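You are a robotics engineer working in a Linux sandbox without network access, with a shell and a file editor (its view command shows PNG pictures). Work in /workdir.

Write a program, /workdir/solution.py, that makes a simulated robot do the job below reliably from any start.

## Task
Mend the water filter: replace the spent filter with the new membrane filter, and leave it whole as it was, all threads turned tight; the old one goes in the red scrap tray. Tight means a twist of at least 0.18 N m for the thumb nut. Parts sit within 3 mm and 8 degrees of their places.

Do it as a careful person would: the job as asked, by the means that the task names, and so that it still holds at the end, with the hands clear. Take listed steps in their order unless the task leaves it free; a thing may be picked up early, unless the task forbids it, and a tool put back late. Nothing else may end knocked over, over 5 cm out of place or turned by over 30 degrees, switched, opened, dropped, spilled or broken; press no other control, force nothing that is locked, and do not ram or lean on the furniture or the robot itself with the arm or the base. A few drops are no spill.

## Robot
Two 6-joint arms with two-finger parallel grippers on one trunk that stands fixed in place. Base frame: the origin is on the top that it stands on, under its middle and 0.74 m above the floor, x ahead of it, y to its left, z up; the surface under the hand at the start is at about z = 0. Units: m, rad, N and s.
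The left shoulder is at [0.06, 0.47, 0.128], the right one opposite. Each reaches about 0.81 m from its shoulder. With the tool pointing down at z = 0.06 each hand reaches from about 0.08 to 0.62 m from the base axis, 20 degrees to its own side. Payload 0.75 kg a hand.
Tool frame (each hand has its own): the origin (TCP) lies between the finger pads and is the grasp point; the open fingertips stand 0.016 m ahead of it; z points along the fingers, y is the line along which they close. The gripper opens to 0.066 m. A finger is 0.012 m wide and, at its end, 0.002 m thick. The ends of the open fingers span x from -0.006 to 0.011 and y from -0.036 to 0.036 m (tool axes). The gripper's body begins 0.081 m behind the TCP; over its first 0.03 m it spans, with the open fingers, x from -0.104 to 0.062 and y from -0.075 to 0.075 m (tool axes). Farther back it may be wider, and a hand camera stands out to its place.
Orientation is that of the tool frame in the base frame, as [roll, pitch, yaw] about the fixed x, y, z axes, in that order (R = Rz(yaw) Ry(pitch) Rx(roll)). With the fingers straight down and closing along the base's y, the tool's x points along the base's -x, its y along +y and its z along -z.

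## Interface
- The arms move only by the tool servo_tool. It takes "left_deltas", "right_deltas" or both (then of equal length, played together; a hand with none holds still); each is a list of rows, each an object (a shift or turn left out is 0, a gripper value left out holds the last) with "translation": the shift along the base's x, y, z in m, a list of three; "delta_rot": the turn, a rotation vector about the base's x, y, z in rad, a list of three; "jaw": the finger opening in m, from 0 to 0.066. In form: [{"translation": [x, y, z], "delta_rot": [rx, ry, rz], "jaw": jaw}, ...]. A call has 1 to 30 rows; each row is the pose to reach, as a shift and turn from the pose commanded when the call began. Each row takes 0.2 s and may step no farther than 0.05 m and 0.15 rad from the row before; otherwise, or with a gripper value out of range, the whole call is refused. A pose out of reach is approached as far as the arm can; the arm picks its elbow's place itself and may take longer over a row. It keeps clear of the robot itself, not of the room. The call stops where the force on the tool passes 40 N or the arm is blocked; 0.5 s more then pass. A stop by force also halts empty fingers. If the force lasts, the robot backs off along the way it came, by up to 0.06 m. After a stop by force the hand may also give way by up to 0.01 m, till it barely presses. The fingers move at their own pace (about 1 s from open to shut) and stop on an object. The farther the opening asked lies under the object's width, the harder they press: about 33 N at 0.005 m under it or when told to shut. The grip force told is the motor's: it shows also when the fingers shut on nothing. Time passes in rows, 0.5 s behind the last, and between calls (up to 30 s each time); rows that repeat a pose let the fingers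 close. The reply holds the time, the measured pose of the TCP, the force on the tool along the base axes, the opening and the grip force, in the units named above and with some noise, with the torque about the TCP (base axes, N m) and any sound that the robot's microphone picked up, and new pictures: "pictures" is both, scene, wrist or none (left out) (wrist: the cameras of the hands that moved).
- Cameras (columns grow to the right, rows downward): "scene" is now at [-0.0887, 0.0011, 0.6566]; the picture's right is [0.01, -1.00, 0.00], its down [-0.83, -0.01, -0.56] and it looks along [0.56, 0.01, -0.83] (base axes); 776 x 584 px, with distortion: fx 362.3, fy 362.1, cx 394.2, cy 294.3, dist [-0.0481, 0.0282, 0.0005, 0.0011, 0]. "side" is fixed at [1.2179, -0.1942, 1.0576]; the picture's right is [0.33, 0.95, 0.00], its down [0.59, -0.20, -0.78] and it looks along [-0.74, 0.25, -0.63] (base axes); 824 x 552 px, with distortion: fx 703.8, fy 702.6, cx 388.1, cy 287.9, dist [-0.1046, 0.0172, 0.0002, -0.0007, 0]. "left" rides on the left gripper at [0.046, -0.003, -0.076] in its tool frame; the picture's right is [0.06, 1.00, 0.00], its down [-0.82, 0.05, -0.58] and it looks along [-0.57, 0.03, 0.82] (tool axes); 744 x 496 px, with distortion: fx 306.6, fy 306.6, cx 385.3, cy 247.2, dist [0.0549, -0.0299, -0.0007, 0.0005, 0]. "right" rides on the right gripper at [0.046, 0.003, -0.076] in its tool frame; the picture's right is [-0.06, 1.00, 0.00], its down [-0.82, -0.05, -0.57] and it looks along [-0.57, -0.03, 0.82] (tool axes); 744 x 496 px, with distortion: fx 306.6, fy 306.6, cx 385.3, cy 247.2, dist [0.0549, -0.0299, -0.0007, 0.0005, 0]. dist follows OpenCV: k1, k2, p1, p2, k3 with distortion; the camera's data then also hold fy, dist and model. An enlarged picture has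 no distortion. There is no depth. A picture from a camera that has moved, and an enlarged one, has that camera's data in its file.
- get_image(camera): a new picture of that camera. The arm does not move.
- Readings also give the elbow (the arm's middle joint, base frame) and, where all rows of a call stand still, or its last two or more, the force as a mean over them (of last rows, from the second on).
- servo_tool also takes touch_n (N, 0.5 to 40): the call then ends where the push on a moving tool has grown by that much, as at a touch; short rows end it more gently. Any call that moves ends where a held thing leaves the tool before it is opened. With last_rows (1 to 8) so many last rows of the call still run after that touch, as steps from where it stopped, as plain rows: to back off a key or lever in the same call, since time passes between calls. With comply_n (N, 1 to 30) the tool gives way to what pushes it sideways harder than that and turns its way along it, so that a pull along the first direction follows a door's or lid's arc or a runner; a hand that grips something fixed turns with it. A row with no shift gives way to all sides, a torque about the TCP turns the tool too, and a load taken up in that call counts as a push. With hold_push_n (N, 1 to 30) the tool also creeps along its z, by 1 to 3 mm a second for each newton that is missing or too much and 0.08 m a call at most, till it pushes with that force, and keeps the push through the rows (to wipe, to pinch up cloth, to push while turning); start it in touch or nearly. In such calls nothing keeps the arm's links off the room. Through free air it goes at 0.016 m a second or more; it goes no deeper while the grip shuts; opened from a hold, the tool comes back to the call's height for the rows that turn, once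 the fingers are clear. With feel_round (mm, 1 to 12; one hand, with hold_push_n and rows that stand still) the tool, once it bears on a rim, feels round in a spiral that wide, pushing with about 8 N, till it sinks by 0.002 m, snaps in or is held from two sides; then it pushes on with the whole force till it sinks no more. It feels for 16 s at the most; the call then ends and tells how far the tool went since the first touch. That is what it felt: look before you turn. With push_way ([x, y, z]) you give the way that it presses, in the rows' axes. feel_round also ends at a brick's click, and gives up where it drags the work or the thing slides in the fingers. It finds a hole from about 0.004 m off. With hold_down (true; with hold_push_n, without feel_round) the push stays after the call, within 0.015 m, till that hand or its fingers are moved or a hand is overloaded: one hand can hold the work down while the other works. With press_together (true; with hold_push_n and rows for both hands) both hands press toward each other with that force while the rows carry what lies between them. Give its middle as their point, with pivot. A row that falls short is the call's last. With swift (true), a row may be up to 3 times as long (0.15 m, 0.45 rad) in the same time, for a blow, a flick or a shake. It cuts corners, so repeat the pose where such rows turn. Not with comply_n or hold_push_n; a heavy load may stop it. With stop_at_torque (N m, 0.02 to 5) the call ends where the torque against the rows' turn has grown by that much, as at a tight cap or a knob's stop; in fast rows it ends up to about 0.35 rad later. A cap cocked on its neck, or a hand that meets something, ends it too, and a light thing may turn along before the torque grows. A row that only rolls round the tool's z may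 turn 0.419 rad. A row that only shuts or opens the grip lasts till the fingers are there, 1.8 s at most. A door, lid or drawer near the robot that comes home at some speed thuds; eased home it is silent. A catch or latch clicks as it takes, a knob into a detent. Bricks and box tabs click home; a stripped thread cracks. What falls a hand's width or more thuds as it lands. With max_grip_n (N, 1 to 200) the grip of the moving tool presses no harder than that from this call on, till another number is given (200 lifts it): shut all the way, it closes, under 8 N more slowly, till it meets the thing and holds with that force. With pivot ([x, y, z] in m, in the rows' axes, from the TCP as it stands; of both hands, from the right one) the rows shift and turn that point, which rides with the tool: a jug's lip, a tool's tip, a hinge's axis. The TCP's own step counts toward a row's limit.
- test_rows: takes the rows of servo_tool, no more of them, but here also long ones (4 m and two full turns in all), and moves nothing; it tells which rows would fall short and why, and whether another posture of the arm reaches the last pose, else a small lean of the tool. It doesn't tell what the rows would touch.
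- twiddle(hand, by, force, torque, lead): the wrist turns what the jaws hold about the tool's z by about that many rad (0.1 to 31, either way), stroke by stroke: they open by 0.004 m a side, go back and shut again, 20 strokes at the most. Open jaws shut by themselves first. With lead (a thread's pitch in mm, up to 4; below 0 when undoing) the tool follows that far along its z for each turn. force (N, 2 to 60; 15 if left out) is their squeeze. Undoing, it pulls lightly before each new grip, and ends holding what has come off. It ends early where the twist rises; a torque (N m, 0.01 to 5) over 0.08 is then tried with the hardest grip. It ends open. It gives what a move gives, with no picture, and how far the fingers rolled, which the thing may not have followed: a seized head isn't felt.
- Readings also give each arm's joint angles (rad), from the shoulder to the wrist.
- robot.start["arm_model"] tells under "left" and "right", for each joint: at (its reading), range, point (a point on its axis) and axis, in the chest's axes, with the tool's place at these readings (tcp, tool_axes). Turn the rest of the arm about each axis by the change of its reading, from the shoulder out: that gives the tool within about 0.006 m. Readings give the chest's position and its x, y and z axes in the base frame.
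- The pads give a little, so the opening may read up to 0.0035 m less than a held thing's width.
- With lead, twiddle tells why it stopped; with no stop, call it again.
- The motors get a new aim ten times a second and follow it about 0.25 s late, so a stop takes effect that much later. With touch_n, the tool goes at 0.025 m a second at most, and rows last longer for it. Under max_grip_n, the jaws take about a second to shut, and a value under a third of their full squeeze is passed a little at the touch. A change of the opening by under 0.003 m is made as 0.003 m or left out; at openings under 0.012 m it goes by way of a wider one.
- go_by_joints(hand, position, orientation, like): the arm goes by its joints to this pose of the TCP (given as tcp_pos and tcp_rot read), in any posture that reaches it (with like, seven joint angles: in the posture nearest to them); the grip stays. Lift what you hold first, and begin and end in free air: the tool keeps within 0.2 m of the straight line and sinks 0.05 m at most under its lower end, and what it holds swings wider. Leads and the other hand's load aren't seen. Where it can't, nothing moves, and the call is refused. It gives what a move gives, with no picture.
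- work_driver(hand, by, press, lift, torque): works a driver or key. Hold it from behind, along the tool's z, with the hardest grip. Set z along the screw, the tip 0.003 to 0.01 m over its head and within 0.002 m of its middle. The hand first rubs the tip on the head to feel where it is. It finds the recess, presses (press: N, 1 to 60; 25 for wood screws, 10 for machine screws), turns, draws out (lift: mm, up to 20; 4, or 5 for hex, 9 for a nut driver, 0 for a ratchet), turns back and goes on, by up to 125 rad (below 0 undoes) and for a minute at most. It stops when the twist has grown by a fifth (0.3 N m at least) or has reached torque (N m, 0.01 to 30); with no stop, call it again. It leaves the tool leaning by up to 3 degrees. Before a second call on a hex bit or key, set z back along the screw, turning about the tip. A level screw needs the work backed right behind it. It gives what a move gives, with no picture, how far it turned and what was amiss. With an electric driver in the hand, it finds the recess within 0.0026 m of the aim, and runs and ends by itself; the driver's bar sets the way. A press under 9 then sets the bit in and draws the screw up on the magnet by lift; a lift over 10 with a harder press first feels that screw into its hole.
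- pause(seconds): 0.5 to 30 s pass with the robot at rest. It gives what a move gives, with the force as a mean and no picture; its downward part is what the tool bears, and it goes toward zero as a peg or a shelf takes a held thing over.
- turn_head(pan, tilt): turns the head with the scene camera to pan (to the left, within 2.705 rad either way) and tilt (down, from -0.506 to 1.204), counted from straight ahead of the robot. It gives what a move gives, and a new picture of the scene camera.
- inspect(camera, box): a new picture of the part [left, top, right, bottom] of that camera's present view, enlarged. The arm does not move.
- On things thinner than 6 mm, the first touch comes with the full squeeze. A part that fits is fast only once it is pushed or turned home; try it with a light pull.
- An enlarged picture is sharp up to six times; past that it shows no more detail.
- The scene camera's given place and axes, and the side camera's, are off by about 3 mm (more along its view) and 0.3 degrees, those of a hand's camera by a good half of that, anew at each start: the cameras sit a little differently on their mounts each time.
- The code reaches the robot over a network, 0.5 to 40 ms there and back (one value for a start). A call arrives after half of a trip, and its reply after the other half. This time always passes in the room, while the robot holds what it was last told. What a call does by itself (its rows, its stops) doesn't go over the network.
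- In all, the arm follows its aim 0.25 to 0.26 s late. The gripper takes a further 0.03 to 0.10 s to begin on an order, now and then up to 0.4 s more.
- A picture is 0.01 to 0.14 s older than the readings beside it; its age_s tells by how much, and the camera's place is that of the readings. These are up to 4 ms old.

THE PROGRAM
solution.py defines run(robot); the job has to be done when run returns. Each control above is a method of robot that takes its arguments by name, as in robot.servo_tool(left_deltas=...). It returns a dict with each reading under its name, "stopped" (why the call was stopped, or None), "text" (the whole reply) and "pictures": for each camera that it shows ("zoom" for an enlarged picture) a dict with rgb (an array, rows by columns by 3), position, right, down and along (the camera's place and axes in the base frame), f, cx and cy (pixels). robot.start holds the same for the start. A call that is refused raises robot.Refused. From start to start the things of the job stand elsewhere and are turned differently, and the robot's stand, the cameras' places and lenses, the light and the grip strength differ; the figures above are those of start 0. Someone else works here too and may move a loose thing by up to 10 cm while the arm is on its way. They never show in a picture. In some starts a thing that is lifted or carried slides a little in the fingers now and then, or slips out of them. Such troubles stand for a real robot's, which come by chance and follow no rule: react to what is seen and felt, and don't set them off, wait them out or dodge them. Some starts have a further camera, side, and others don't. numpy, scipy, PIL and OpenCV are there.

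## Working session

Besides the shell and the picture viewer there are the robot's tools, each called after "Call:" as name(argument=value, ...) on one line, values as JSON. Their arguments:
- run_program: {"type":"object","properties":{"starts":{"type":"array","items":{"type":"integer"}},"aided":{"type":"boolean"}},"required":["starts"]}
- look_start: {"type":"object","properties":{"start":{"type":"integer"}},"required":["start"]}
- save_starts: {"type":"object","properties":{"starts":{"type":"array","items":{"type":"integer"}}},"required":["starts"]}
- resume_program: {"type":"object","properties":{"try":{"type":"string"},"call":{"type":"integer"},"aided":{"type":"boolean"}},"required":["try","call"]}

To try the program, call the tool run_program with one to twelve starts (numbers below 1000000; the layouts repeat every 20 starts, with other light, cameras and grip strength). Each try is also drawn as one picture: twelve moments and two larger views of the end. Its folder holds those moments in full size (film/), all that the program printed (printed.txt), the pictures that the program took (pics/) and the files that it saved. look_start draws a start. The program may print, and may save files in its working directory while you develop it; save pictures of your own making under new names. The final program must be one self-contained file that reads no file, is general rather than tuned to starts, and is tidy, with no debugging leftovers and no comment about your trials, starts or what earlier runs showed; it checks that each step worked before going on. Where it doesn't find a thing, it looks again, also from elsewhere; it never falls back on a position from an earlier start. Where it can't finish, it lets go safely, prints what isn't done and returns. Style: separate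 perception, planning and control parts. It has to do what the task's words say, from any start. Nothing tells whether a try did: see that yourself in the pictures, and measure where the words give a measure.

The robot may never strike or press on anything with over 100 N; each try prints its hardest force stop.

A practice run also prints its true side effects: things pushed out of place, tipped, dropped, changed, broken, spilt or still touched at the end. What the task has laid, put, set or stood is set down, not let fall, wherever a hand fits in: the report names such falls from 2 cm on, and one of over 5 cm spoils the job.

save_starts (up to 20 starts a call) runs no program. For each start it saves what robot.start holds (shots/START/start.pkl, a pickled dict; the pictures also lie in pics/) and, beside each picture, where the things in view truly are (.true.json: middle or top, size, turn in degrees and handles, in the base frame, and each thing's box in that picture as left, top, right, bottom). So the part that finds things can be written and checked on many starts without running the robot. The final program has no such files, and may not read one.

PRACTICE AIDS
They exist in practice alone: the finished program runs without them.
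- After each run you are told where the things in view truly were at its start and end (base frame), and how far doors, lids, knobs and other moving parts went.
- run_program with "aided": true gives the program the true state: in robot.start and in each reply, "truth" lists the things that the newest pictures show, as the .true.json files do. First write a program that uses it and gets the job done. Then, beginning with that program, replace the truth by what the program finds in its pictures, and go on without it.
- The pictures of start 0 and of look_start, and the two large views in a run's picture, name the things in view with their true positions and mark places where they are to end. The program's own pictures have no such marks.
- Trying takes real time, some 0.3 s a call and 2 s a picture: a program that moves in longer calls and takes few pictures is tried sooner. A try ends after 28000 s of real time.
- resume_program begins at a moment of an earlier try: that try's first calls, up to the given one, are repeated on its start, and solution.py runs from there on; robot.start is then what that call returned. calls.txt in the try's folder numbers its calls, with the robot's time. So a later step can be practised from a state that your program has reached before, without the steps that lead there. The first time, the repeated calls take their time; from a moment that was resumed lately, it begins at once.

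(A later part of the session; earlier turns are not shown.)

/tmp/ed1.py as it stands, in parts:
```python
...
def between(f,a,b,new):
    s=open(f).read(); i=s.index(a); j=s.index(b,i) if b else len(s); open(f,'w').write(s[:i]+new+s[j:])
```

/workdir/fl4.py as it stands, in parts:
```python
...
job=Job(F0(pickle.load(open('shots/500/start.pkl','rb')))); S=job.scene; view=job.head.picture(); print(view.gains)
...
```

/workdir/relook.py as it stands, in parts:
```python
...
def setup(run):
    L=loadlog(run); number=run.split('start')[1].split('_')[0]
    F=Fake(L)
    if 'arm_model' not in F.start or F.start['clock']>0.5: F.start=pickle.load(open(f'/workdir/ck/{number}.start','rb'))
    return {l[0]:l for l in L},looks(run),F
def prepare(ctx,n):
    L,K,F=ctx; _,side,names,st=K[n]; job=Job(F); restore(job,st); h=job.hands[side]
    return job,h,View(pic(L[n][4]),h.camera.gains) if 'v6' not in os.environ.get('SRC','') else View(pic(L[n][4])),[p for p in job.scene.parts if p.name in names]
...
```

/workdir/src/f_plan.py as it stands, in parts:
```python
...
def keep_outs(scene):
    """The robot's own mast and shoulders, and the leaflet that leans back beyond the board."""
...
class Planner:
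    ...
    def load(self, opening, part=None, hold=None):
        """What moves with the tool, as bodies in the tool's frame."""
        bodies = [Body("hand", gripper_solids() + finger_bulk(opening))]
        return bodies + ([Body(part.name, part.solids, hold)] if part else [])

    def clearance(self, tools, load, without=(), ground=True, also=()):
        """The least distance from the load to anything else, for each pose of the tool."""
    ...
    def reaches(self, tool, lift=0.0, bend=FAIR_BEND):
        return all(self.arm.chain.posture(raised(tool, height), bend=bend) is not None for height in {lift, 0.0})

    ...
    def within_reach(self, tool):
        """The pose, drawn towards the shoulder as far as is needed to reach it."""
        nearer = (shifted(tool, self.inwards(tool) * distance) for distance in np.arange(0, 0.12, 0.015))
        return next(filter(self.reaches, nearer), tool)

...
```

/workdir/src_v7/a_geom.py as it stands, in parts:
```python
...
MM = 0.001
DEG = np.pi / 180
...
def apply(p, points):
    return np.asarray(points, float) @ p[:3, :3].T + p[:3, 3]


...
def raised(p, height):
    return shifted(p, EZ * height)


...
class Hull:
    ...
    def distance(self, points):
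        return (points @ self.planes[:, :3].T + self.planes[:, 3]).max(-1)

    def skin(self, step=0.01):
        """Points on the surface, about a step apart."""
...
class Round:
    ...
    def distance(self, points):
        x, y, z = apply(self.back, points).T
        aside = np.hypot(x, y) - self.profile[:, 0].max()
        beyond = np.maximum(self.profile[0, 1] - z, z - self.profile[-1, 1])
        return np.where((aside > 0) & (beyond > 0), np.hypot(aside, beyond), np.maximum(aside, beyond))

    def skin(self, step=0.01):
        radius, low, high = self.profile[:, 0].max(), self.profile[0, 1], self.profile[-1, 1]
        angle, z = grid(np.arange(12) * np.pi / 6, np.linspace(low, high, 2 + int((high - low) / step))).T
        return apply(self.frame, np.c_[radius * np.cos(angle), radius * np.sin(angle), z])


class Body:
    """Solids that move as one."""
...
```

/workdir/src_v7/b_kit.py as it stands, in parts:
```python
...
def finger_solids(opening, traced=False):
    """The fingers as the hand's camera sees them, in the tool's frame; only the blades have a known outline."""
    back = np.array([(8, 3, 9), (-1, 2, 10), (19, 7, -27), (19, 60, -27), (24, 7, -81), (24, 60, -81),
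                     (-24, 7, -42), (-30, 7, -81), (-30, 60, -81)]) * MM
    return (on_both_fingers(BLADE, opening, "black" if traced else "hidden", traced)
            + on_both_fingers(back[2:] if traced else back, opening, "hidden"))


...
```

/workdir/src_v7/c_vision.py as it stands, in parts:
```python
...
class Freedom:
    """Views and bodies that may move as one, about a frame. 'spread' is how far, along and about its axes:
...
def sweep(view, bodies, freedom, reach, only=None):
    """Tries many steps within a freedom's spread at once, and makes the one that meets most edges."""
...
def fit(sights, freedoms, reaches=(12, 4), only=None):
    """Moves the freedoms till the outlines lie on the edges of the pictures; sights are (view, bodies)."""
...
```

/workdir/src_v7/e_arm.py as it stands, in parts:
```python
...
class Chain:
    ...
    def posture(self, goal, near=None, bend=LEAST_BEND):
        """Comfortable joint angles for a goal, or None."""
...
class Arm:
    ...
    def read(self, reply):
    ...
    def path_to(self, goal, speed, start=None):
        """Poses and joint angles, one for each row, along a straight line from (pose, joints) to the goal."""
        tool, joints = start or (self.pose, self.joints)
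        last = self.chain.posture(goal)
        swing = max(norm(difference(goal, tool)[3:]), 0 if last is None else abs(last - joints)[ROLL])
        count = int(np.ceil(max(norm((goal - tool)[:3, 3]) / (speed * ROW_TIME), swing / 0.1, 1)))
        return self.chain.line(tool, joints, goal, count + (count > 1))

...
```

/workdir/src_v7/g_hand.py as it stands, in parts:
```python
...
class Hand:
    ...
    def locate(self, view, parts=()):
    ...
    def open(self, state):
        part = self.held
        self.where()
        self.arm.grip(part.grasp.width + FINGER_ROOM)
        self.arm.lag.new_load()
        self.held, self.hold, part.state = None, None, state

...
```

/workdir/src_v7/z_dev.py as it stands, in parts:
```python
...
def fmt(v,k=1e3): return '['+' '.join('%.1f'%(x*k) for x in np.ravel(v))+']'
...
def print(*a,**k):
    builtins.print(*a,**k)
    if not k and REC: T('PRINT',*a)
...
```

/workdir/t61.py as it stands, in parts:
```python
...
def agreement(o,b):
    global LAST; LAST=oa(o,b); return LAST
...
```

```bash
cd /workdir; sed -n 290,345p runs/019_start2104/trace.txt | cut -c1-220; echo ...; sed -n 405,470p runs/019_start2104/trace.txt | cut -c1-220
```

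```text
#310 t478 r look True 0.93/536 corr [-0.0 -0.2 -0.0][0.0 -0.0 -0.0] | new filter err[1.4 -0.2 -0.5] z9.0 tilt 0.0/0 yaw 0.3/0 0.96/121;
#310 t478 r settle [0.2 -1.3 -0.8][-0.3 0.0 0.0] -> [0.2 -1.3 -0.8][-0.3 0.0 0.0]
#311 t480 r move [-4.7 -259.8 156.6] miss [-0.0 -0.5 -0.6][-0.2 -0.0 0.1]
#311 t480 r settle [-0.0 -0.6 -0.6][-0.2 -0.0 0.1] -> [-0.0 -0.6 -0.6][-0.2 -0.0 0.1]
#313 t481 r grip (0,) moved [-0.5 -0.4 0.0][-0.1 0.1 -0.0] w 0.0151
#314 t483 r move [-5.6 -260.8 199.9] miss [0.4 0.6 1.7][0.3 -0.4 -0.2]
#315 t483 r look True 0.91/391 corr [-0.1 -0.1 0.1][0.1 0.0 0.0] | new filter err[0.7 0.0 0.1] z52.6 tilt 0.2/0 yaw 0.5/0 0.73/74; hold [-0.9 0.2 -0.1][-0.1 -0.4 0.0]
#316 t487    !! TEST DROP
#316 t487 PRINT While trying to put the new filter in: the right arm was stopped (test drop in row 7 of 20).
#318 t488 r grip (0,) moved [-0.5 0.7 0.4][0.1 -0.1 0.0] w 0.0
#320 t490 r grip (0.032,) moved [-0.3 0.9 1.2][0.1 0.1 0.0] w 0.032
#321 t492 r move [-91.2 -45.8 252.5] miss [-0.9 -3.3 2.6][0.6 -0.2 0.1]
#323 t496 r go [-77.9 -315.3 298.5] miss [-0.6 0.0 1.5][0.2 -0.0 0.2] q [ 0.55 -0.48  1.79 -0.06  1.82  0.52] lean 0
#326 t496    find True loose new filter err[2.0 -1.9 -4.0] z24.0 tilt 90.0/95 yaw 161.2/159
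#326 t496    label +-4 new filter err[2.0 -1.9 -4.0] z24.0 tilt 90.0/95 yaw -168.8/159
#326 t496    recovered
#328 t511 r go [-287.5 -176.3 72.6] miss [0.0 1.1 1.0][0.2 -0.4 0.1] q [ 2.11  0.17  2.13 -0.54  1.48 -0.54] lean 45
#329 t511 r look True 0.63/364 corr [0.2 1.0 0.3][0.1 -0.2 0.1] | new filter err[2.5 -1.9 -4.0] z24.0 tilt 90.0/95 yaw -168.1/159 0.74/81;
#330 t512 r move [-286.1 -177.0 62.8] miss [-1.2 0.9 0.8][0.2 -0.3 0.1]
#331 t512 r look True 0.61/309 corr [-0.1 -0.1 -0.3][0.0 -0.1 0.1] | new filter err[2.2 -2.2 -4.0] z24.0 tilt 90.0/95 yaw -168.1/159 0.72/79;
#331 t512 r settle [-1.3 0.8 1.1][0.2 -0.1 -0.0] -> [-1.3 0.8 1.1][0.2 -0.1 -0.0]
#332 t514 r move [-287.1 -177.3 27.3] miss [-0.5 0.9 1.3][-0.1 0.1 0.2]
#335 t517 r settle [-0.5 0.9 1.3][-0.1 0.1 0.2] -> [-0.3 0.6 0.9][-0.1 0.1 -0.0]
#337 t519 r grip (0,) moved [0.5 -0.0 0.3][-0.1 -0.1 0.0] w 0.0152
#338 t521 r move [-286.9 -177.5 70.5] miss [0.1 0.5 2.4][0.4 0.1 0.1]
#339 t521 r look True 0.67/265 corr [-0.1 -0.1 0.2][0.0 -0.2 0.0] | new filter err[1.8 -2.2 -3.4] z68.7 tilt 90.9/95 yaw -168.1/159 0.72/95; hold [0.7 0.2 -0.9][-0.2 0.6 0.1]
#339 t521 PRINT While trying to put the new filter in: the right hand has no free way to [ 0.253 -0.351  0.199].
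#341 t524 r grip (0,) moved [-0.5 0.1 0.3][-0.0 0.3 -0.1] w 0.0152
#342 t526 r move [-287.2 -176.8 113.2] miss [-0.2 -0.7 2.8][0.6 -0.1 0.1]
#342 t526 PRINT While trying to put the new filter in: the right hand has no free way to [ 0.24 -0.37  0.3 ].
#344 t528 r grip (0,) moved [0.0 0.0 0.2][-0.1 0.3 -0.1] w 0.0152
#345 t529 r move [-286.1 -177.8 159.6] miss [-1.1 1.0 -1.2][0.2 -0.4 -0.0]
#345 t529 PRINT While trying to put the new filter in: the right hand has no free way to [ 0.24 -0.37  0.3 ].
#347 t531 r grip (0,) moved [-0.0 0.1 0.4][0.0 0.0 -0.0] w 0.0152
#348 t533 r move [-286.2 -177.5 204.4] miss [0.1 -0.2 0.6][0.1 -0.2 0.0]
#348 t533 PRINT While trying to put the new filter in: the right hand has no free way to [ 0.24 -0.37  0.3 ].
#350 t535 r grip (0,) moved [0.3 0.4 0.5][-0.1 0.0 0.1] w 0.0152
#351 t536 r move [-285.6 -178.9 250.2] miss [-0.3 1.8 -0.4][0.1 -0.0 0.2]
#353 t547 r go [-79.1 -318.7 301.4] miss [-0.3 3.5 -1.4][0.3 0.5 0.6] q [ 0.54 -0.48  1.79 -0.06  1.82  0.52] lean 1
#354 t547    recovered
#355 t553 r go [-5.1 -30.2 209.6] miss [1.6 1.1 2.6][-0.0 -0.3 0.2] q [ 1.31  0.43  1.23 -0.81  1.68  1.79] lean 45
#356 t553 r look True 0.80/333 corr [1.3 -0.4 -0.1][-0.0 0.0 -0.0] | new filter err[2.4 -1.5 0.2] z64.7 tilt 1.0/4 yaw -0.2/2 0.70/86; hold [1.6 0.2 -2.0][-0.2 1.3 0.1]
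#357 t556 r move [-5.2 -28.9 188.4] miss [1.0 -0.4 2.5][0.4 -0.6 0.2]
#358 t556 r look True 0.83/420 corr [-0.2 0.0 0.1][0.1 -0.0 0.1] | new filter err[2.0 -1.2 0.2] z43.7 tilt 0.9/4 yaw -0.1/2 0.77/89; hold [2.2 0.0 -2.6][-0.1 1.8 0.1]
#361 t559 r settle [3.5 0.2 2.5][0.2 -1.0 0.1] -> [-0.5 0.6 -1.1][0.1 0.2 0.3]
#362 t560 r push -3.0 moved [0.7 0.9 -5.0][-0.6 0.2 0.1] [-3.9 -28.7 187.0] F [-2.3, -3.7, 0.1] w 0.0152
#363 t561 r push -3.0 moved [0.4 0.2 -0.4][-0.2 -0.2 0.2] [-3.4 -28.5 186.6] F [-2.5, -5.1, 5.0] w 0.0152
#364 t562 r push -3.0 moved [0.5 0.2 0.2][-0.2 -0.1 0.1] [-2.9 -28.3 186.8] F [-3.4, -7.6, 3.9] w 0.0152
#365 t563 r push -4.5 moved [1.2 -0.9 -0.5][0.3 0.6 -0.5] [-1.8 -29.2 186.3] F [2.1, -10.4, 9.9] w 0.0152
#366 t564 r push -4.5 moved [1.4 -1.0 -0.1][0.3 0.5 -0.4] [-0.4 -30.2 186.1] F [1.1, -5.5, 14.8] w 0.0152
#366 t564    MISSED [2.3 -1.6 18.3][-0.0 0.7 -0.9]
#367 t565 r move [-3.0 -30.5 190.9] miss [-1.7 1.4 0.0][0.0 -0.1 0.1]
#368 t565 r look True 0.84/401 corr [0.1 -0.1 0.1][0.0 0.1 -0.0] | new filter err[1.9 -1.2 -0.2] z46.3 tilt 1.4/4 yaw -0.2/2 0.78/88; hold [3.8 -0.0 -4.5][-0.1 2.9 0.0]
#370 t567 r settle [0.8 0.3 -0.0][-0.5 -1.1 0.1] -> [0.2 0.1 -0.1][-0.3 -0.3 0.2]
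#371 t568 r push -3.0 moved [0.3 0.3 -3.9][-0.6 0.2 -0.0] [-4.3 -29.5 187.1] F [-2.6, -4.4, 2.1] w 0.0152
#372 t570 r push -3.0 moved [0.2 0.0 -0.0][-0.0 -0.1 0.1] [-4.1 -29.5 187.1] F [-0.6, 4.4, 9.7] w 0.0152
...
#435 t654 l move [-141.3 191.9 64.6] miss [0.2 0.8 -1.3][0.1 -0.2 0.1]
#436 t654 l look True 0.92/452 corr [-0.3 -0.2 -0.0][0.0 -0.0 0.0] | left pipe link err[-1.2 -1.6 -0.0] z9.0 tilt 0.0/0 yaw -179.5/180 0.98/161;
#436 t654 l settle [0.6 0.9 -1.2][0.1 -0.2 0.1] -> [0.6 0.9 -1.2][0.1 -0.2 0.1]
#437 t656 l move [-141.4 192.0 36.4] miss [0.3 0.6 0.0][0.1 -0.2 0.1]
#437 t656 l settle [0.3 0.7 0.0][0.1 -0.2 0.1] -> [0.3 0.7 0.0][0.1 -0.2 0.1]
#439 t658 l grip (0,) moved [0.4 -0.1 -0.1][-0.1 -0.1 -0.0] w 0.0119
#440 t660 l move [-141.1 192.6 80.2] miss [0.2 -0.7 1.2][-0.2 -0.2 -0.0]
#441 t660 l look True 0.91/138 corr [0.1 0.1 0.1][0.0 -0.0 0.0] | left pipe link err[-1.1 -1.7 -0.2] z52.8 tilt 0.4/0 yaw -179.4/180 0.87/122; hold [0.0 -0.0 0.1][0.0 -0.1 0.0]
#443 t671 l go [-1.8 62.1 224.5] miss [1.6 -0.7 -0.0][0.2 -0.2 0.3] q [ 1.04  0.55  0.79  0.07  1.64 -0.56] lean 10
#444 t671 l look True 0.87/357 corr [0.3 0.4 -0.1][-0.1 -0.1 0.1] | white filter err[-0.6 -0.4 -0.5] z23.0 tilt 0.0/0 yaw 0.3/0 0.94/31; blue filter err[-0.2 -0.5 -0.5] z23.0 tilt 0.0/0 yaw 0.3/0 1.00/15; left pipe link 
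#445 t673 l move [0.3 60.9 200.3] miss [-0.9 1.0 3.0][-0.6 -0.1 0.1]
#446 t673 l look True 0.85/351 corr [0.1 -0.1 -0.1][-0.1 0.1 0.1] | white filter err[-0.6 -0.2 -0.5] z23.0 tilt 0.1/0 yaw 0.2/0 1.00/28; blue filter err[-0.3 -0.5 -0.5] z23.0 tilt 0.0/0 yaw 0.2/0 0.62/5; left pipe link e
#449 t678 l settle [-0.9 1.0 3.2][-0.5 -0.2 0.0] -> [-0.5 -0.2 -1.3][-0.5 -0.0 0.1]
#450 t679 l push -3.0 moved [0.8 -1.2 -9.1][0.7 0.5 -0.0] [0.8 60.9 195.5] F [-1.6, 2.3, 2.1] w 0.0118
#451 t680 l push -3.0 moved [0.9 -1.1 -8.4][0.6 0.4 0.1] [1.7 59.8 187.2] F [4.2, -8.5, 10.5] w 0.0118
#452 t680 l look True 0.87/390 corr [0.1 0.4 0.0][0.0 -0.1 0.0] | left pipe link err[-0.5 1.0 -0.1] z159.9 tilt 1.5/2 yaw 0.4/0 0.78/101; hold [-0.1 -0.2 0.0][0.3 -0.5 0.0]
#453 t681 l push -4.0 moved [0.4 -0.8 -1.2][-0.1 -0.1 -0.1] [1.6 59.8 186.0] F [2.9, -6.9, 16.4] w 0.0118
#454 t682 l push -4.0 moved [0.1 -0.0 -0.2][0.3 0.1 -0.0] [1.7 59.8 185.8] F [-6.1, 8.4, 8.7] w 0.0118
#455 t683 l push -6.0 moved [-0.2 0.3 -0.8][0.3 0.1 -0.1] [1.5 60.1 185.0] F [-5.7, 8.7, 11.9] w 0.0118
#456 t684 l push -8.0 moved [-0.0 0.1 -0.1][0.1 0.0 -0.0] [1.5 60.2 184.9] F [1.8, -4.2, 23.7] w 0.0118
#457 t686 l push -10.0 moved [0.0 -0.1 0.0][0.0 -0.2 0.0] [1.5 60.2 185.0] F [-3.7, 4.6, 21.2] w 0.0118
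#458 t687      !! servo_tool stopped in row 3 (left hand): the force on the tool passed its limit at 40 N (the readings are from after the stop); the commanded pose is now the measured one None
#458 t687 PRINT While trying to push the left pipe link on: the left arm was stopped in row 3 (left hand): the force on the tool passed its limit at 40 N (the readings are from after the stop); the commanded pose is now 
#459 t688 l grip (0,) moved [-0.1 0.2 -0.0][0.1 -0.0 -0.0] w 0.0118
#460 t688 l grip (0.031,) moved [0.4 0.2 0.1][0.0 -0.0 0.0] w 0.0308
#461 t690 l move [1.9 60.1 224.9] miss [-0.3 0.5 5.3][-0.5 -0.2 -0.0]
#464 t697 l go [-79.4 424.7 298.8] miss [-0.9 0.9 1.2][0.1 0.3 0.1] q [ 0.52 -0.47  1.79 -0.02  1.81  0.48] lean 0
#465 t697    recovered
#466 t703 l go [2.7 61.7 229.6] miss [-1.3 -1.7 0.7][-0.4 -0.2 0.1] q [ 1.02  0.53  0.82  0.11  1.6  -0.57] lean 13
#467 t703 l look True 0.82/567 corr [0.7 0.1 -0.2][0.0 -0.0 0.1] | left pipe link err[0.4 -0.3 -0.1] z157.9 tilt 2.0/0 yaw 0.4/0 0.74/102;
#468 t704 l move [0.1 61.8 216.5] miss [0.3 -1.7 -2.8][0.3 0.3 -0.1]
#469 t704 l look True 0.84/558 corr [-0.1 0.1 0.0][-0.1 0.1 0.0] | left pipe link err[0.3 0.0 -0.0] z158.0 tilt 2.0/0 yaw 0.4/0 0.67/104;
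#470 t706 l settle [0.3 -1.4 -2.7][0.4 0.3 -0.1] -> [0.4 -0.4 -0.4][0.5 0.3 -0.2]
#471 t707 l move [0.8 60.7 181.3] miss [-0.7 -0.2 4.2][-0.5 -0.1 0.0]
#474 t710 l settle [-0.7 -0.3 4.2][-0.5 -0.1 0.0] -> [-0.1 0.2 0.8][-0.5 -0.3 0.3]
#476 t712 l grip (0,) moved [-0.0 0.4 2.0][0.1 -0.2 -0.1] w 0.0124
#477 t713 l push -4.0 moved [0.1 0.5 -0.2][0.2 0.0 -0.0] [0.3 61.0 186.5] F [-6.3, 9.5, 1.4] w 0.0124
#478 t714 l push -6.0 moved [0.5 0.2 -0.3][0.2 -0.3 -0.0] [0.8 61.3 186.2] F [-0.1, 0.5, 14.4] w 0.0123
#479 t715 l push -8.0 moved [-0.0 0.0 -0.0][0.1 -0.1 0.0] [0.8 61.3 186.1] F [4.1, -9.0, 20.6] w 0.0123
#480 t716 l push -10.0 moved [0.0 0.1 0.0][0.1 -0.2 -0.1] [0.8 61.3 186.1] F [-7.5, 6.7, 11.1] w 0.0123
#481 t717      !! servo_tool None snap
#481 t717 l push -12.0 moved [-0.0 0.0 -0.1][0.4 -0.6 -0.2] [0.8 61.4 186.0] F [0.9, -6.1, 24.3] w 0.0123
#482 t717 l look True 0.87/388 corr [-0.1 -0.1 0.1][-0.0 0.0 -0.1] | left pipe link err[-0.0 0.0 -0.6] z157.4 tilt 0.1/0 yaw 0.1/0 0.72/103; hold [-0.7 -0.3 0.2][0.6 -2.8 -0.2]
#484 t719 l grip (0.031,) moved [-0.9 -0.0 1.3][0.0 0.0 -0.1] w 0.0313
#485 t721 l move [-0.8 61.7 235.0] miss [0.1 -0.4 -2.6][0.2 0.4 0.2]
#486 t721 l look True 0.86/597 corr [0.6 0.2 -0.1][-0.0 0.1 0.1] | left pipe link err[-0.1 -0.1 -0.0] z158.0 tilt 0.0/0 yaw 0.2/0 0.76/110;
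#487 t722 ===== 15 push the right pipe link on
#488 t727 l go [-80.8 426.2 300.2] miss [1.1 -0.5 -0.2][-0.1 0.0 0.2] q [ 0.52 -0.48  1.79 -0.02  1.82  0.48] lean 0
#490 t735 r go [-211.8 -214.0 73.0] miss [3.2 -2.4 -1.0][-0.5 0.2 0.1] q [ 1.38 -0.35  2.48 -0.06  0.99 -0.23] lean 0
#491 t735 r look True 0.55/186 corr [-0.0 -0.1 -0.0][-0.1 -0.0 0.1] | right pipe link err[16.5 38.9 0.0] z0.0 tilt 0.0/0 yaw 1.3/31 0.09/13;
#492 t735 r look True 0.55/183 corr [-0.1 0.1 0.2][0.0 -0.0 -0.0] | right pipe link err[17.8 38.4 0.0] z0.0 tilt 0.0/0 yaw 1.6/31 0.11/16;
#492 t735 PRINT While trying to push the right pipe link on: the right pipe link is not seen in its place.
#493 t737 r move [-212.0 -212.4 120.0] miss [-0.1 -1.6 -1.8][-0.1 -0.1 -0.1]
#494 t742 r go [-80.0 -315.3 302.7] miss [0.2 1.0 -2.7][-0.5 0.3 -0.0] q [ 0.54 -0.48  1.78 -0.05  1.82  0.51] lean 1
#497 t742    find True loose right pipe link err[2.0 -0.6 0.0] z0.0 tilt 0.0/0 yaw 31.0/31
#497 t742    recovered
#499 t758 r go [-221.6 -256.3 69.4] miss [-1.1 0.3 1.2][0.2 0.0 0.4] q [ 1.66 -0.13  2.4  -0.29  1.35 -0.38] lean 30
#500 t758 r look True 1.00/269 corr [-0.5 0.9 0.1][-0.0 -0.1 0.1] | right pipe link err[2.1 -1.3 0.0] z0.0 tilt 0.0/0 yaw 31.0/31 1.00/139;
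#501 t759 r move [-222.5 -257.0 51.2] miss [-0.1 0.4 0.3][-0.2 0.1 0.3]
#502 t759 r look True 1.00/274 corr [0.1 0.0 0.2][-0.0 -0.0 0.0] | right pipe link err[2.2 -1.3 0.0] z0.0 tilt 0.0/0 yaw 31.0/31 1.00/158;
#502 t759 r settle [-0.1 0.3 0.2][-0.2 0.1 0.3] -> [-0.1 0.3 0.2][-0.2 0.1 0.3]
#503 t761 r move [-222.4 -255.7 25.4] miss [-0.1 -1.0 0.2][-0.0 0.0 0.0]
#504 t762 r settle [-0.1 -1.0 0.2][-0.0 0.0 0.0] -> [-0.3 0.1 -0.5][0.5 0.0 -0.0]
#506 t764 r grip (0,) moved [-0.0 0.4 0.2][0.1 0.1 -0.0] w 0.013
#507 t765 r move [-223.1 -257.2 70.4] miss [0.9 0.8 0.8][-0.0 -0.4 -0.2]
#508 t765 r look True 1.00/131 corr [-0.1 0.5 0.1][0.0 -0.0 -0.0] | right pipe link err[1.3 -1.3 -0.5] z44.5 tilt 0.5/0 yaw 31.3/31 0.91/118; hold [0.1 0.1 -0.1][0.0 0.7 -0.1]
```

```bash
cd /workdir/src; cat /tmp/ed1.py; python3 - <<'E'
exec(open('/tmp/ed1.py').read())
between('g_hand.py','        view.place = self.told_mount.copy()\n','        self.locate(view)\n','''        fingers = Body("fingers", finger_solids(self.arm.width, traced=True))
        for reach in (40, 20, 60):
            view.place = self.told_mount
            freedom = Freedom([view], view.place, [2 * MM, 2 * MM, 3 * MM] + [0.2 * DEG] * 3)
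            sweep(view, [fingers], freedom, reach)
            if agreement(fit([(view, [fingers])], [freedom], (8, 4, 2)), [fingers])[0] > 0.8:
                self.mount = view.place
                break
''')
E
sed -n 20,45p g_hand.py
```

```text
import re
def sub(f,a,b,n=1):
    s=open(f).read(); assert s.count(a)>=1,(f,a); assert n!=1 or s.count(a)==1,(f,a,s.count(a)); open(f,'w').write(s.replace(a,b))
def between(f,a,b,new):
    s=open(f).read(); i=s.index(a); j=s.index(b,i) if b else len(s); open(f,'w').write(s[:i]+new+s[j:])
        self.planner = Planner(scene, self.arm)
        self.camera = Camera(robot, side)
        self.mount = self.told_mount = inverse(self.arm.told(self.arm.joints)) @ self.camera.first_place
        self.held, self.hold, self.first_hold = None, None, None
        self.view, self.fingers, self.outlines = None, None, []
        self.home = pose((0.24, 0.37 * self.arm.sign, 0.30), pointing_down(0))

    def calibrate(self):
        """Finds how the camera sits on the hand from its picture of the open fingers."""
        view = self.camera.picture()
        fingers = Body("fingers", finger_solids(self.arm.width, traced=True))
        for reach in (40, 20, 60):
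            view.place = self.told_mount
            freedom = Freedom([view], view.place, [2 * MM, 2 * MM, 3 * MM] + [0.2 * DEG] * 3)
            sweep(view, [fingers], freedom, reach)
            if agreement(fit([(view, [fingers])], [freedom], (8, 4, 2)), [fingers])[0] > 0.8:
                self.mount = view.place
                break
        self.locate(view)

    def look(self, *parts):
        """Takes a picture, and corrects the hand's place, the held part's and these parts' by it.
        Tells whether the surroundings were seen as expected."""
        return self.locate(self.camera.picture(), parts)

    def locate(self, view, parts=()):
```

```bash
cd /workdir; export OMP_NUM_THREADS=1; cat > t67.py <<'E'
import sys; sys.argv=sys.argv[:1]
exec(open('relook.py').read().split("if __name__")[0])
ctx=setup('019_start2104'); job,h,view,parts=prepare(ctx,339); h.locate(view,parts)
P=h.planner; load=h.load(); start=h.arm.pose
builtins.print(start.round(3), h.arm.joints)
for rise in (0,0.03,0.06,0.1,0.15,0.2,0.25,0.3):
    t=raised(start,rise); w=P.within_reach(t)
    builtins.print(rise,P.reaches(t),fmt((w-t)[:3,3]),P.clearance([t],load), h.arm.chain.posture(t), h.arm.path_to(t,0.13) is not None)
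    builtins.print([ (b.name, round(b.distance(apply(t,np.vstack([apply(bb.place,bb.skin(0.04)) for bb in load]))).min(),3)) for b in keep_outs(job.scene)])
goal=h.home
for rise in (0,0.1,0.2,0.25):
    t=raised(start,rise); q=h.arm.chain.posture(t,h.arm.joints)
    if q is None: continue
    line=h.arm.path_to(goal,0.13,(t,q))
    builtins.print(rise, line and P.clearance([a for a,_ in line],load).round(3))
E
python3 t67.py
```

```text
[[ 0.67 -0.31  0.68  0.03]
 [-0.22 -0.95 -0.22 -0.23]
 [ 0.71  0.   -0.7   0.07]
 [ 0.    0.    0.    1.  ]] [ 2.11  0.18  2.14 -0.54  1.48 -0.54]
0 True [0.0 0.0 0.0] [0.01] [ 2.11  0.18  2.14 -0.54  1.48 -0.54] True
[('robot', np.float64(0.083)), ('beyond the board', np.float64(0.281))]
0.03 True [0.0 0.0 0.0] [0.04] [ 2.11  0.11  2.1  -0.54  1.56 -0.58] True
[('robot', np.float64(0.083)), ('beyond the board', np.float64(0.296))]
0.06 True [0.0 0.0 0.0] [0.07] [ 2.11  0.05  2.06 -0.55  1.65 -0.63] True
[('robot', np.float64(0.089)), ('beyond the board', np.float64(0.311))]
0.1 True [0.0 0.0 0.0] [0.09] [ 2.11 -0.01  1.99 -0.56  1.77 -0.7 ] True
[('robot', np.float64(0.093)), ('beyond the board', np.float64(0.33))]
0.15 True [0.0 0.0 0.0] [0.1] [ 2.11 -0.06  1.87 -0.58  1.92 -0.78] True
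[('robot', np.float64(0.095)), ('beyond the board', np.float64(0.355))]
0.2 True [0.0 0.0 0.0] [0.1] [ 2.11 -0.08  1.73 -0.62  2.06 -0.88] True
[('robot', np.float64(0.1)), ('beyond the board', np.float64(0.38))]
0.25 False [0.0 0.0 0.0] [0.1] None False
[('robot', np.float64(0.1)), ('beyond the board', np.float64(0.405))]
0.3 False [0.0 0.0 0.0] [0.1] None False
[('robot', np.float64(0.1)), ('beyond the board', np.float64(0.43))]
0 [ 0.01  0.01  0.01  0.02  0.02  0.03  0.03  0.03  0.02  0.   -0.01 -0.02 -0.03 -0.04 -0.05 -0.05 -0.05 -0.04 -0.04 -0.03 -0.03 -0.03 -0.02 -0.01 -0.01 -0.    0.    0.    0.01  0.01]
0.1 [ 0.09  0.09  0.08  0.08  0.07  0.06  0.05  0.03  0.02  0.   -0.01 -0.02 -0.03 -0.04 -0.04 -0.04 -0.04 -0.03 -0.03 -0.03 -0.02 -0.02 -0.01 -0.01 -0.01 -0.    0.    0.01  0.01  0.01]
0.2 [ 0.1   0.1   0.1   0.09  0.08  0.07  0.05  0.03  0.02  0.03  0.02  0.02  0.01  0.01  0.01  0.   -0.   -0.01 -0.01 -0.01 -0.01 -0.01 -0.01 -0.   -0.   -0.    0.    0.01  0.01  0.01]
```

```bash
cd /workdir; grep -H "PRINT While" runs/01[1-8]_*/trace.txt | grep -v "not seen in its place" | cut -c6-230 | sed 's/trace.txt://'
```

```text
011_start40/#307 t426 PRINT While trying to put the new filter in: the right arm was stopped in row 6 (right hand): the held thing left the tool; the commanded pose is now the measured one.
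011_start40/#390 t521 PRINT While trying to put the clamp bar back: the right hand cannot reach [ 0.318 -0.003  0.198].
011_start40/#396 t532 PRINT While trying to put the clamp bar back: the right arm was stopped in row 3 (right hand): the force on the tool passed its limit at 40 N (the readings are from after the stop); the command
011_start40/#399 t535 PRINT While trying to put the clamp bar back: the right arm was stopped in row 3 (right hand): the force on the tool passed its limit at 40 N (the readings are from after the stop); the command
011_start40/#403 t539 PRINT While trying to put the clamp bar back: the right arm was stopped in row 4 (right hand): the force on the tool passed its limit at 40 N (the readings are from after the stop); the command
011_start40/#869 t1093 PRINT While trying to recheck: the right arm was stopped in row 4 (right hand): the held thing left the tool; the commanded pose is now the measured one.
011_start47/#643 t863 PRINT While trying to recheck: the right arm was stopped in row 5 (right hand): the held thing left the tool; the commanded pose is now the measured one.
011_start47/#665 t894 PRINT While trying to recheck: the right thumb nut is not in the fingers.
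011_start47/#666 t896 PRINT While trying to recheck: the right arm was stopped in row 3 (right hand): the held thing left the tool; the commanded pose is now the measured one.
011_start47/#687 t925 PRINT While trying to recheck: the right thumb nut is not in the fingers.
011_start47/#688 t926 PRINT While trying to recheck: the right arm was stopped in row 1 (right hand): the held thing left the tool; the commanded pose is now the measured one.
011_start47/#710 t956 PRINT While trying to recheck: the right thumb nut is not in the fingers.
011_start47/#712 t959 PRINT While trying to push the left pipe link on: the right arm was stopped in row 4 (right hand): the held thing left the tool; the commanded pose is now the measured one.
012_start52/#692 t988 PRINT While trying to push the left pipe link on: the left arm was stopped in row 3 (left hand): the force on the tool passed its limit at 40 N (the readings are from after the stop); the comma
012_start53/#619 t878 PRINT While trying to screw the left thumb nut tight: the left arm was stopped in row 3 (left hand): the held thing left the tool; the commanded pose is now the measured one.
012_start56/#303 t457 PRINT While trying to put the new filter in: the right arm was stopped in row 6 (right hand): the held thing left the tool; the commanded pose is now the measured one.
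012_start56/#354 t534 PRINT While trying to put the clamp bar back: the right arm was stopped in row 6 (right hand): the held thing left the tool; the commanded pose is now the measured one.
012_start56/#363 t544 PRINT While trying to put the clamp bar back: neither hand has a grip on the clamp bar.
012_start56/#364 t544 PRINT While trying to put the clamp bar back: neither hand has a grip on the clamp bar.
012_start56/#365 t544 PRINT While trying to put the clamp bar back: neither hand has a grip on the clamp bar.
012_start56/#366 t544 PRINT While trying to put the clamp bar back: neither hand has a grip on the clamp bar.
012_start56/#367 t544 PRINT While trying to put the clamp bar back: neither hand has a grip on the clamp bar.
012_start77/#667 t969 PRINT While trying to push the left pipe link on: the left pipe link is nowhere to be seen.
012_start77/#679 t1028 PRINT While trying to push the left pipe link on: the left pipe link is nowhere to be seen.
012_start77/#691 t1084 PRINT While trying to push the left pipe link on: the left pipe link is nowhere to be seen.
012_start77/#703 t1146 PRINT While trying to push the left pipe link on: the left pipe link is nowhere to be seen.
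012_start77/#715 t1207 PRINT While trying to push the left pipe link on: the left pipe link is nowhere to be seen.
013_start56/#18 t574 PRINT While trying to bar: the right hand has no grip on the clamp bar.
014_start65/#379 t542 PRINT While trying to put the clamp bar back: the clamp bar has swung in the fingers.
014_start65/#408 t591 PRINT While trying to put the clamp bar back: the right arm was stopped in row 5 (right hand): the held thing left the tool; the commanded pose is now the measured one.
014_start65/#425 t618 PRINT While trying to put the clamp bar back: the right arm was stopped in row 6 (right hand): the held thing left the tool; the commanded pose is now the measured one.
014_start65/#821 t1144 PRINT While trying to push the right pipe link on: the right arm was stopped in row 5 (right hand): the force on the tool passed its limit at 43 N (the readings are from after the stop); the c
014_start65/#831 t1160 PRINT While trying to push the right pipe link on: the right arm was stopped in row 5 (right hand): the force on the tool passed its limit at 45 N (the readings are from after the stop); the c
014_start65/#841 t1177 PRINT While trying to push the right pipe link on: the right arm was stopped in row 5 (right hand): the force on the tool passed its limit at 42 N (the readings are from after the stop); the c
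014_start65/#851 t1193 PRINT While trying to push the right pipe link on: the right arm was stopped in row 5 (right hand): the force on the tool passed its limit at 43 N (the readings are from after the stop); the c
014_start65/#861 t1210 PRINT While trying to push the right pipe link on: the right arm was stopped in row 5 (right hand): the force on the tool passed its limit at 44 N (the readings are from after the stop); the c
014_start66/#257 t381 PRINT While trying to lift the clamp bar off: the right arm was stopped in row 6 (right hand): the held thing left the tool; the commanded pose is now the measured one.
014_start66/#374 t536 PRINT While trying to put the clamp bar back: the right arm was stopped in row 6 (right hand): the held thing left the tool; the commanded pose is now the measured one.
014_start66/#434 t607 PRINT While trying to put the clamp bar back: the clamp bar does not go home.
014_start69/#372 t675 PRINT While trying to put the spent filter in the scrap tray: the spent filter is nowhere to be seen.
014_start70/#603 t822 PRINT While trying to put the left thumb nut on: the left thumb nut does not go in.
018_start84/#253 t392 PRINT While trying to lift the clamp bar off: the right arm was stopped in row 6 (right hand): the held thing left the tool; the commanded pose is now the measured one.
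018_start84/#339 t543 PRINT While trying to put the clamp bar back: the right hand has no grip on the clamp bar.
018_start84/#354 t593 PRINT While trying to put the clamp bar back: the right hand has no grip on the clamp bar.
018_start84/#434 t718 PRINT While trying to put the clamp bar back: the clamp bar has swung in the fingers.
018_start84/#489 t799 PRINT While trying to put the clamp bar back: the clamp bar does not go home.
018_start84/#575 t914 PRINT While trying to put the clamp bar back: the clamp bar has swung in the fingers.
018_start84/#584 t937 PRINT While trying to put the clamp bar back: the right arm was stopped in row 13 (right hand): the force on the tool passed its limit at 40 N (the readings are from after the stop); the comman
```

```bash
cd /workdir; for s in 2100 2114 2115 2102 2105 2112; do echo "== $s"; grep -n "TEST DROP\|PRINT\|find" runs/019_start$s/trace.txt | sed -n 4,16p | cut -c1-200; done
```

```text
== 2100
244:#247 t381    !! TEST DROP
245:#247 t381 PRINT While trying to lift the clamp bar off: the right arm was stopped (test drop in row 5 of 15).
250:#257 t392    find True loose clamp bar:-
293:#296 t455    !! TEST DROP
294:#296 t455 PRINT While trying to put the new filter in: the right arm was stopped (test drop in row 9 of 20).
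299:#306 t465    find True loose new filter:-
302:#306 t465 PRINT While trying to put the new filter in: neither hand has a grip on the new filter.
304:#307 t465 PRINT While trying to put the new filter in: neither hand has a grip on the new filter.
306:#308 t465 PRINT While trying to put the new filter in: neither hand has a grip on the new filter.
308:#309 t465 PRINT While trying to put the new filter in: neither hand has a grip on the new filter.
310:#310 t465 PRINT While trying to put the new filter in: neither hand has a grip on the new filter.
311:#310 t465 PRINT FAILED 7 put the new filter in
312:#310 t465 PRINT calls 310 clock 464.7 real 2186
== 2114
31:#31 t53    !! TEST DROP
32:#31 t53 PRINT While trying to pull the right pipe link off: the right arm was stopped (test drop in row 6 of 18).
37:#41 t65    find True fitted right pipe link:-
264:#282 t428 PRINT While trying to lift the clamp bar off: the right arm was stopped in row 7 (right hand): the held thing left the tool; the commanded pose is now the measured one.
269:#291 t439    find True loose clamp bar:-
310:#332 t502    !! TEST DROP
311:#332 t502 PRINT While trying to put the new filter in: the right arm was stopped (test drop in row 11 of 20).
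316:#342 t512    find False lost new filter:-
319:#344 t521    find False lost new filter err[158.2 1.8 117.8] z67.3 tilt 0.3/90 yaw 0.5/219
322:#346 t531    find True loose new filter err[0.7 0.3 0.0] z24.0 tilt 90.0/90 yaw -140.9/219
325:#346 t531 PRINT While trying to put the new filter in: neither hand has a grip on the new filter.
329:#349 t555 PRINT While trying to put the new filter in: neither hand has a grip on the new filter.
331:#350 t555 PRINT While trying to put the new filter in: neither hand has a grip on the new filter.
== 2115
17:#19 t30    find True loose new filter err[0.1 0.1 -0.5] z9.0 tilt 0.0/0 yaw 5.4/0
64:#60 t96    !! TEST DROP
65:#60 t96 PRINT While trying to pull the left pipe link off: the left arm was stopped (test drop in row 6 of 17).
70:#70 t108    find True loose left pipe link:-
242:#254 t393    !! TEST DROP
243:#254 t393 PRINT While trying to lift the clamp bar off: the right arm was stopped (test drop in row 6 of 16).
248:#264 t405    find True loose clamp bar:-
263:#278 t429    !! TEST DROP
264:#278 t429 PRINT While trying to put the spent filter in the scrap tray: the left arm was stopped (test drop in row 10 of 23).
269:#288 t439    find False lost spent filter:-
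272:#290 t447    find False lost spent filter err[130.9 80.1 108.0] z63.5 tilt 0.2/95 yaw -0.0/-2
275:#292 t456    find False lost spent filter err[130.9 80.1 108.0] z63.5 tilt 0.2/95 yaw -0.0/-2
278:#295 t470    find False lost spent filter err[132.9 80.1 109.0] z63.5 tilt 0.2/97 yaw -0.0/-2
== 2102
30:#30 t51    !! TEST DROP
31:#30 t51 PRINT While trying to pull the right pipe link off: the right arm was stopped (test drop in row 6 of 18).
36:#40 t62    find True fitted right pipe link:-
312:#325 t493    !! TEST DROP
313:#325 t493 PRINT While trying to put the new filter in: the right arm was stopped (test drop in row 11 of 20).
318:#335 t503    find False lost new filter:-
321:#337 t512    find False lost new filter err[-32.7 7.8 78.0] z65.5 tilt 0.4/73 yaw 0.0/-22
324:#339 t521    find False lost new filter err[-32.7 7.8 78.0] z65.5 tilt 0.4/73 yaw 0.0/-22
327:#342 t536    find False lost new filter err[-32.7 7.8 78.0] z65.5 tilt 0.4/73 yaw 0.0/-22
331:#345 t550    find False lost new filter err[-32.7 7.8 78.0] z65.5 tilt 0.4/73 yaw 0.0/-22
334:#347 t562    find False lost new filter err[-32.7 7.8 78.0] z65.5 tilt 0.4/73 yaw 0.0/-22
336:#349 t572    find False lost new filter:-
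337:#349 t572 PRINT While trying to put the new filter in: the new filter is nowhere to be seen.
== 2105
134:#146 t214    !! TEST DROP
135:#146 t214 PRINT While trying to unscrew the left thumb nut: the left arm was stopped (test drop in row 6 of 17).
140:#156 t226    find True fitted left thumb nut:-
289:#311 t462    !! TEST DROP
290:#311 t462 PRINT While trying to put the spent filter in the scrap tray: the left arm was stopped (test drop in row 5 of 23).
295:#321 t473    find False lost spent filter:-
298:#323 t482    find False lost spent filter err[-55.3 3.5 72.7] z67.2 tilt 0.7/55 yaw 0.2/7
301:#325 t491    find False lost spent filter err[-55.3 3.5 72.7] z67.2 tilt 0.7/55 yaw 0.2/7
304:#328 t505    find False lost spent filter err[-55.3 3.5 72.7] z67.2 tilt 0.7/55 yaw 0.2/7
308:#331 t520    find False lost spent filter err[-55.3 3.5 72.7] z67.2 tilt 0.7/55 yaw 0.2/7
311:#333 t530    find False lost spent filter err[-55.3 3.5 72.7] z67.2 tilt 0.7/55 yaw 0.2/7
313:#335 t540    find False lost spent filter:-
314:#335 t540 PRINT While trying to put the spent filter in the scrap tray: the spent filter is nowhere to be seen.
== 2112
238:#255 t387    !! TEST DROP
239:#255 t387 PRINT While trying to lift the clamp bar off: the right arm was stopped (test drop in row 5 of 15).
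244:#265 t399    find True loose clamp bar:-
287:#308 t463    !! TEST DROP
288:#308 t463 PRINT While trying to put the new filter in: the right arm was stopped (test drop in row 9 of 20).
293:#318 t474    find True loose new filter:-
299:#321 t484 PRINT While trying to put the new filter in: the new filter is not seen in its place.
302:#326 t490    find True loose new filter:-
312:#332 t506 PRINT While trying to put the new filter in: the new filter is not seen in its place.
315:#337 t511    find True loose new filter:-
321:#340 t520 PRINT While trying to put the new filter in: the new filter is not seen in its place.
324:#345 t527    find True loose new filter:-
338:#354 t542 PRINT While trying to put the new filter in: the new filter is not seen in its place.
```

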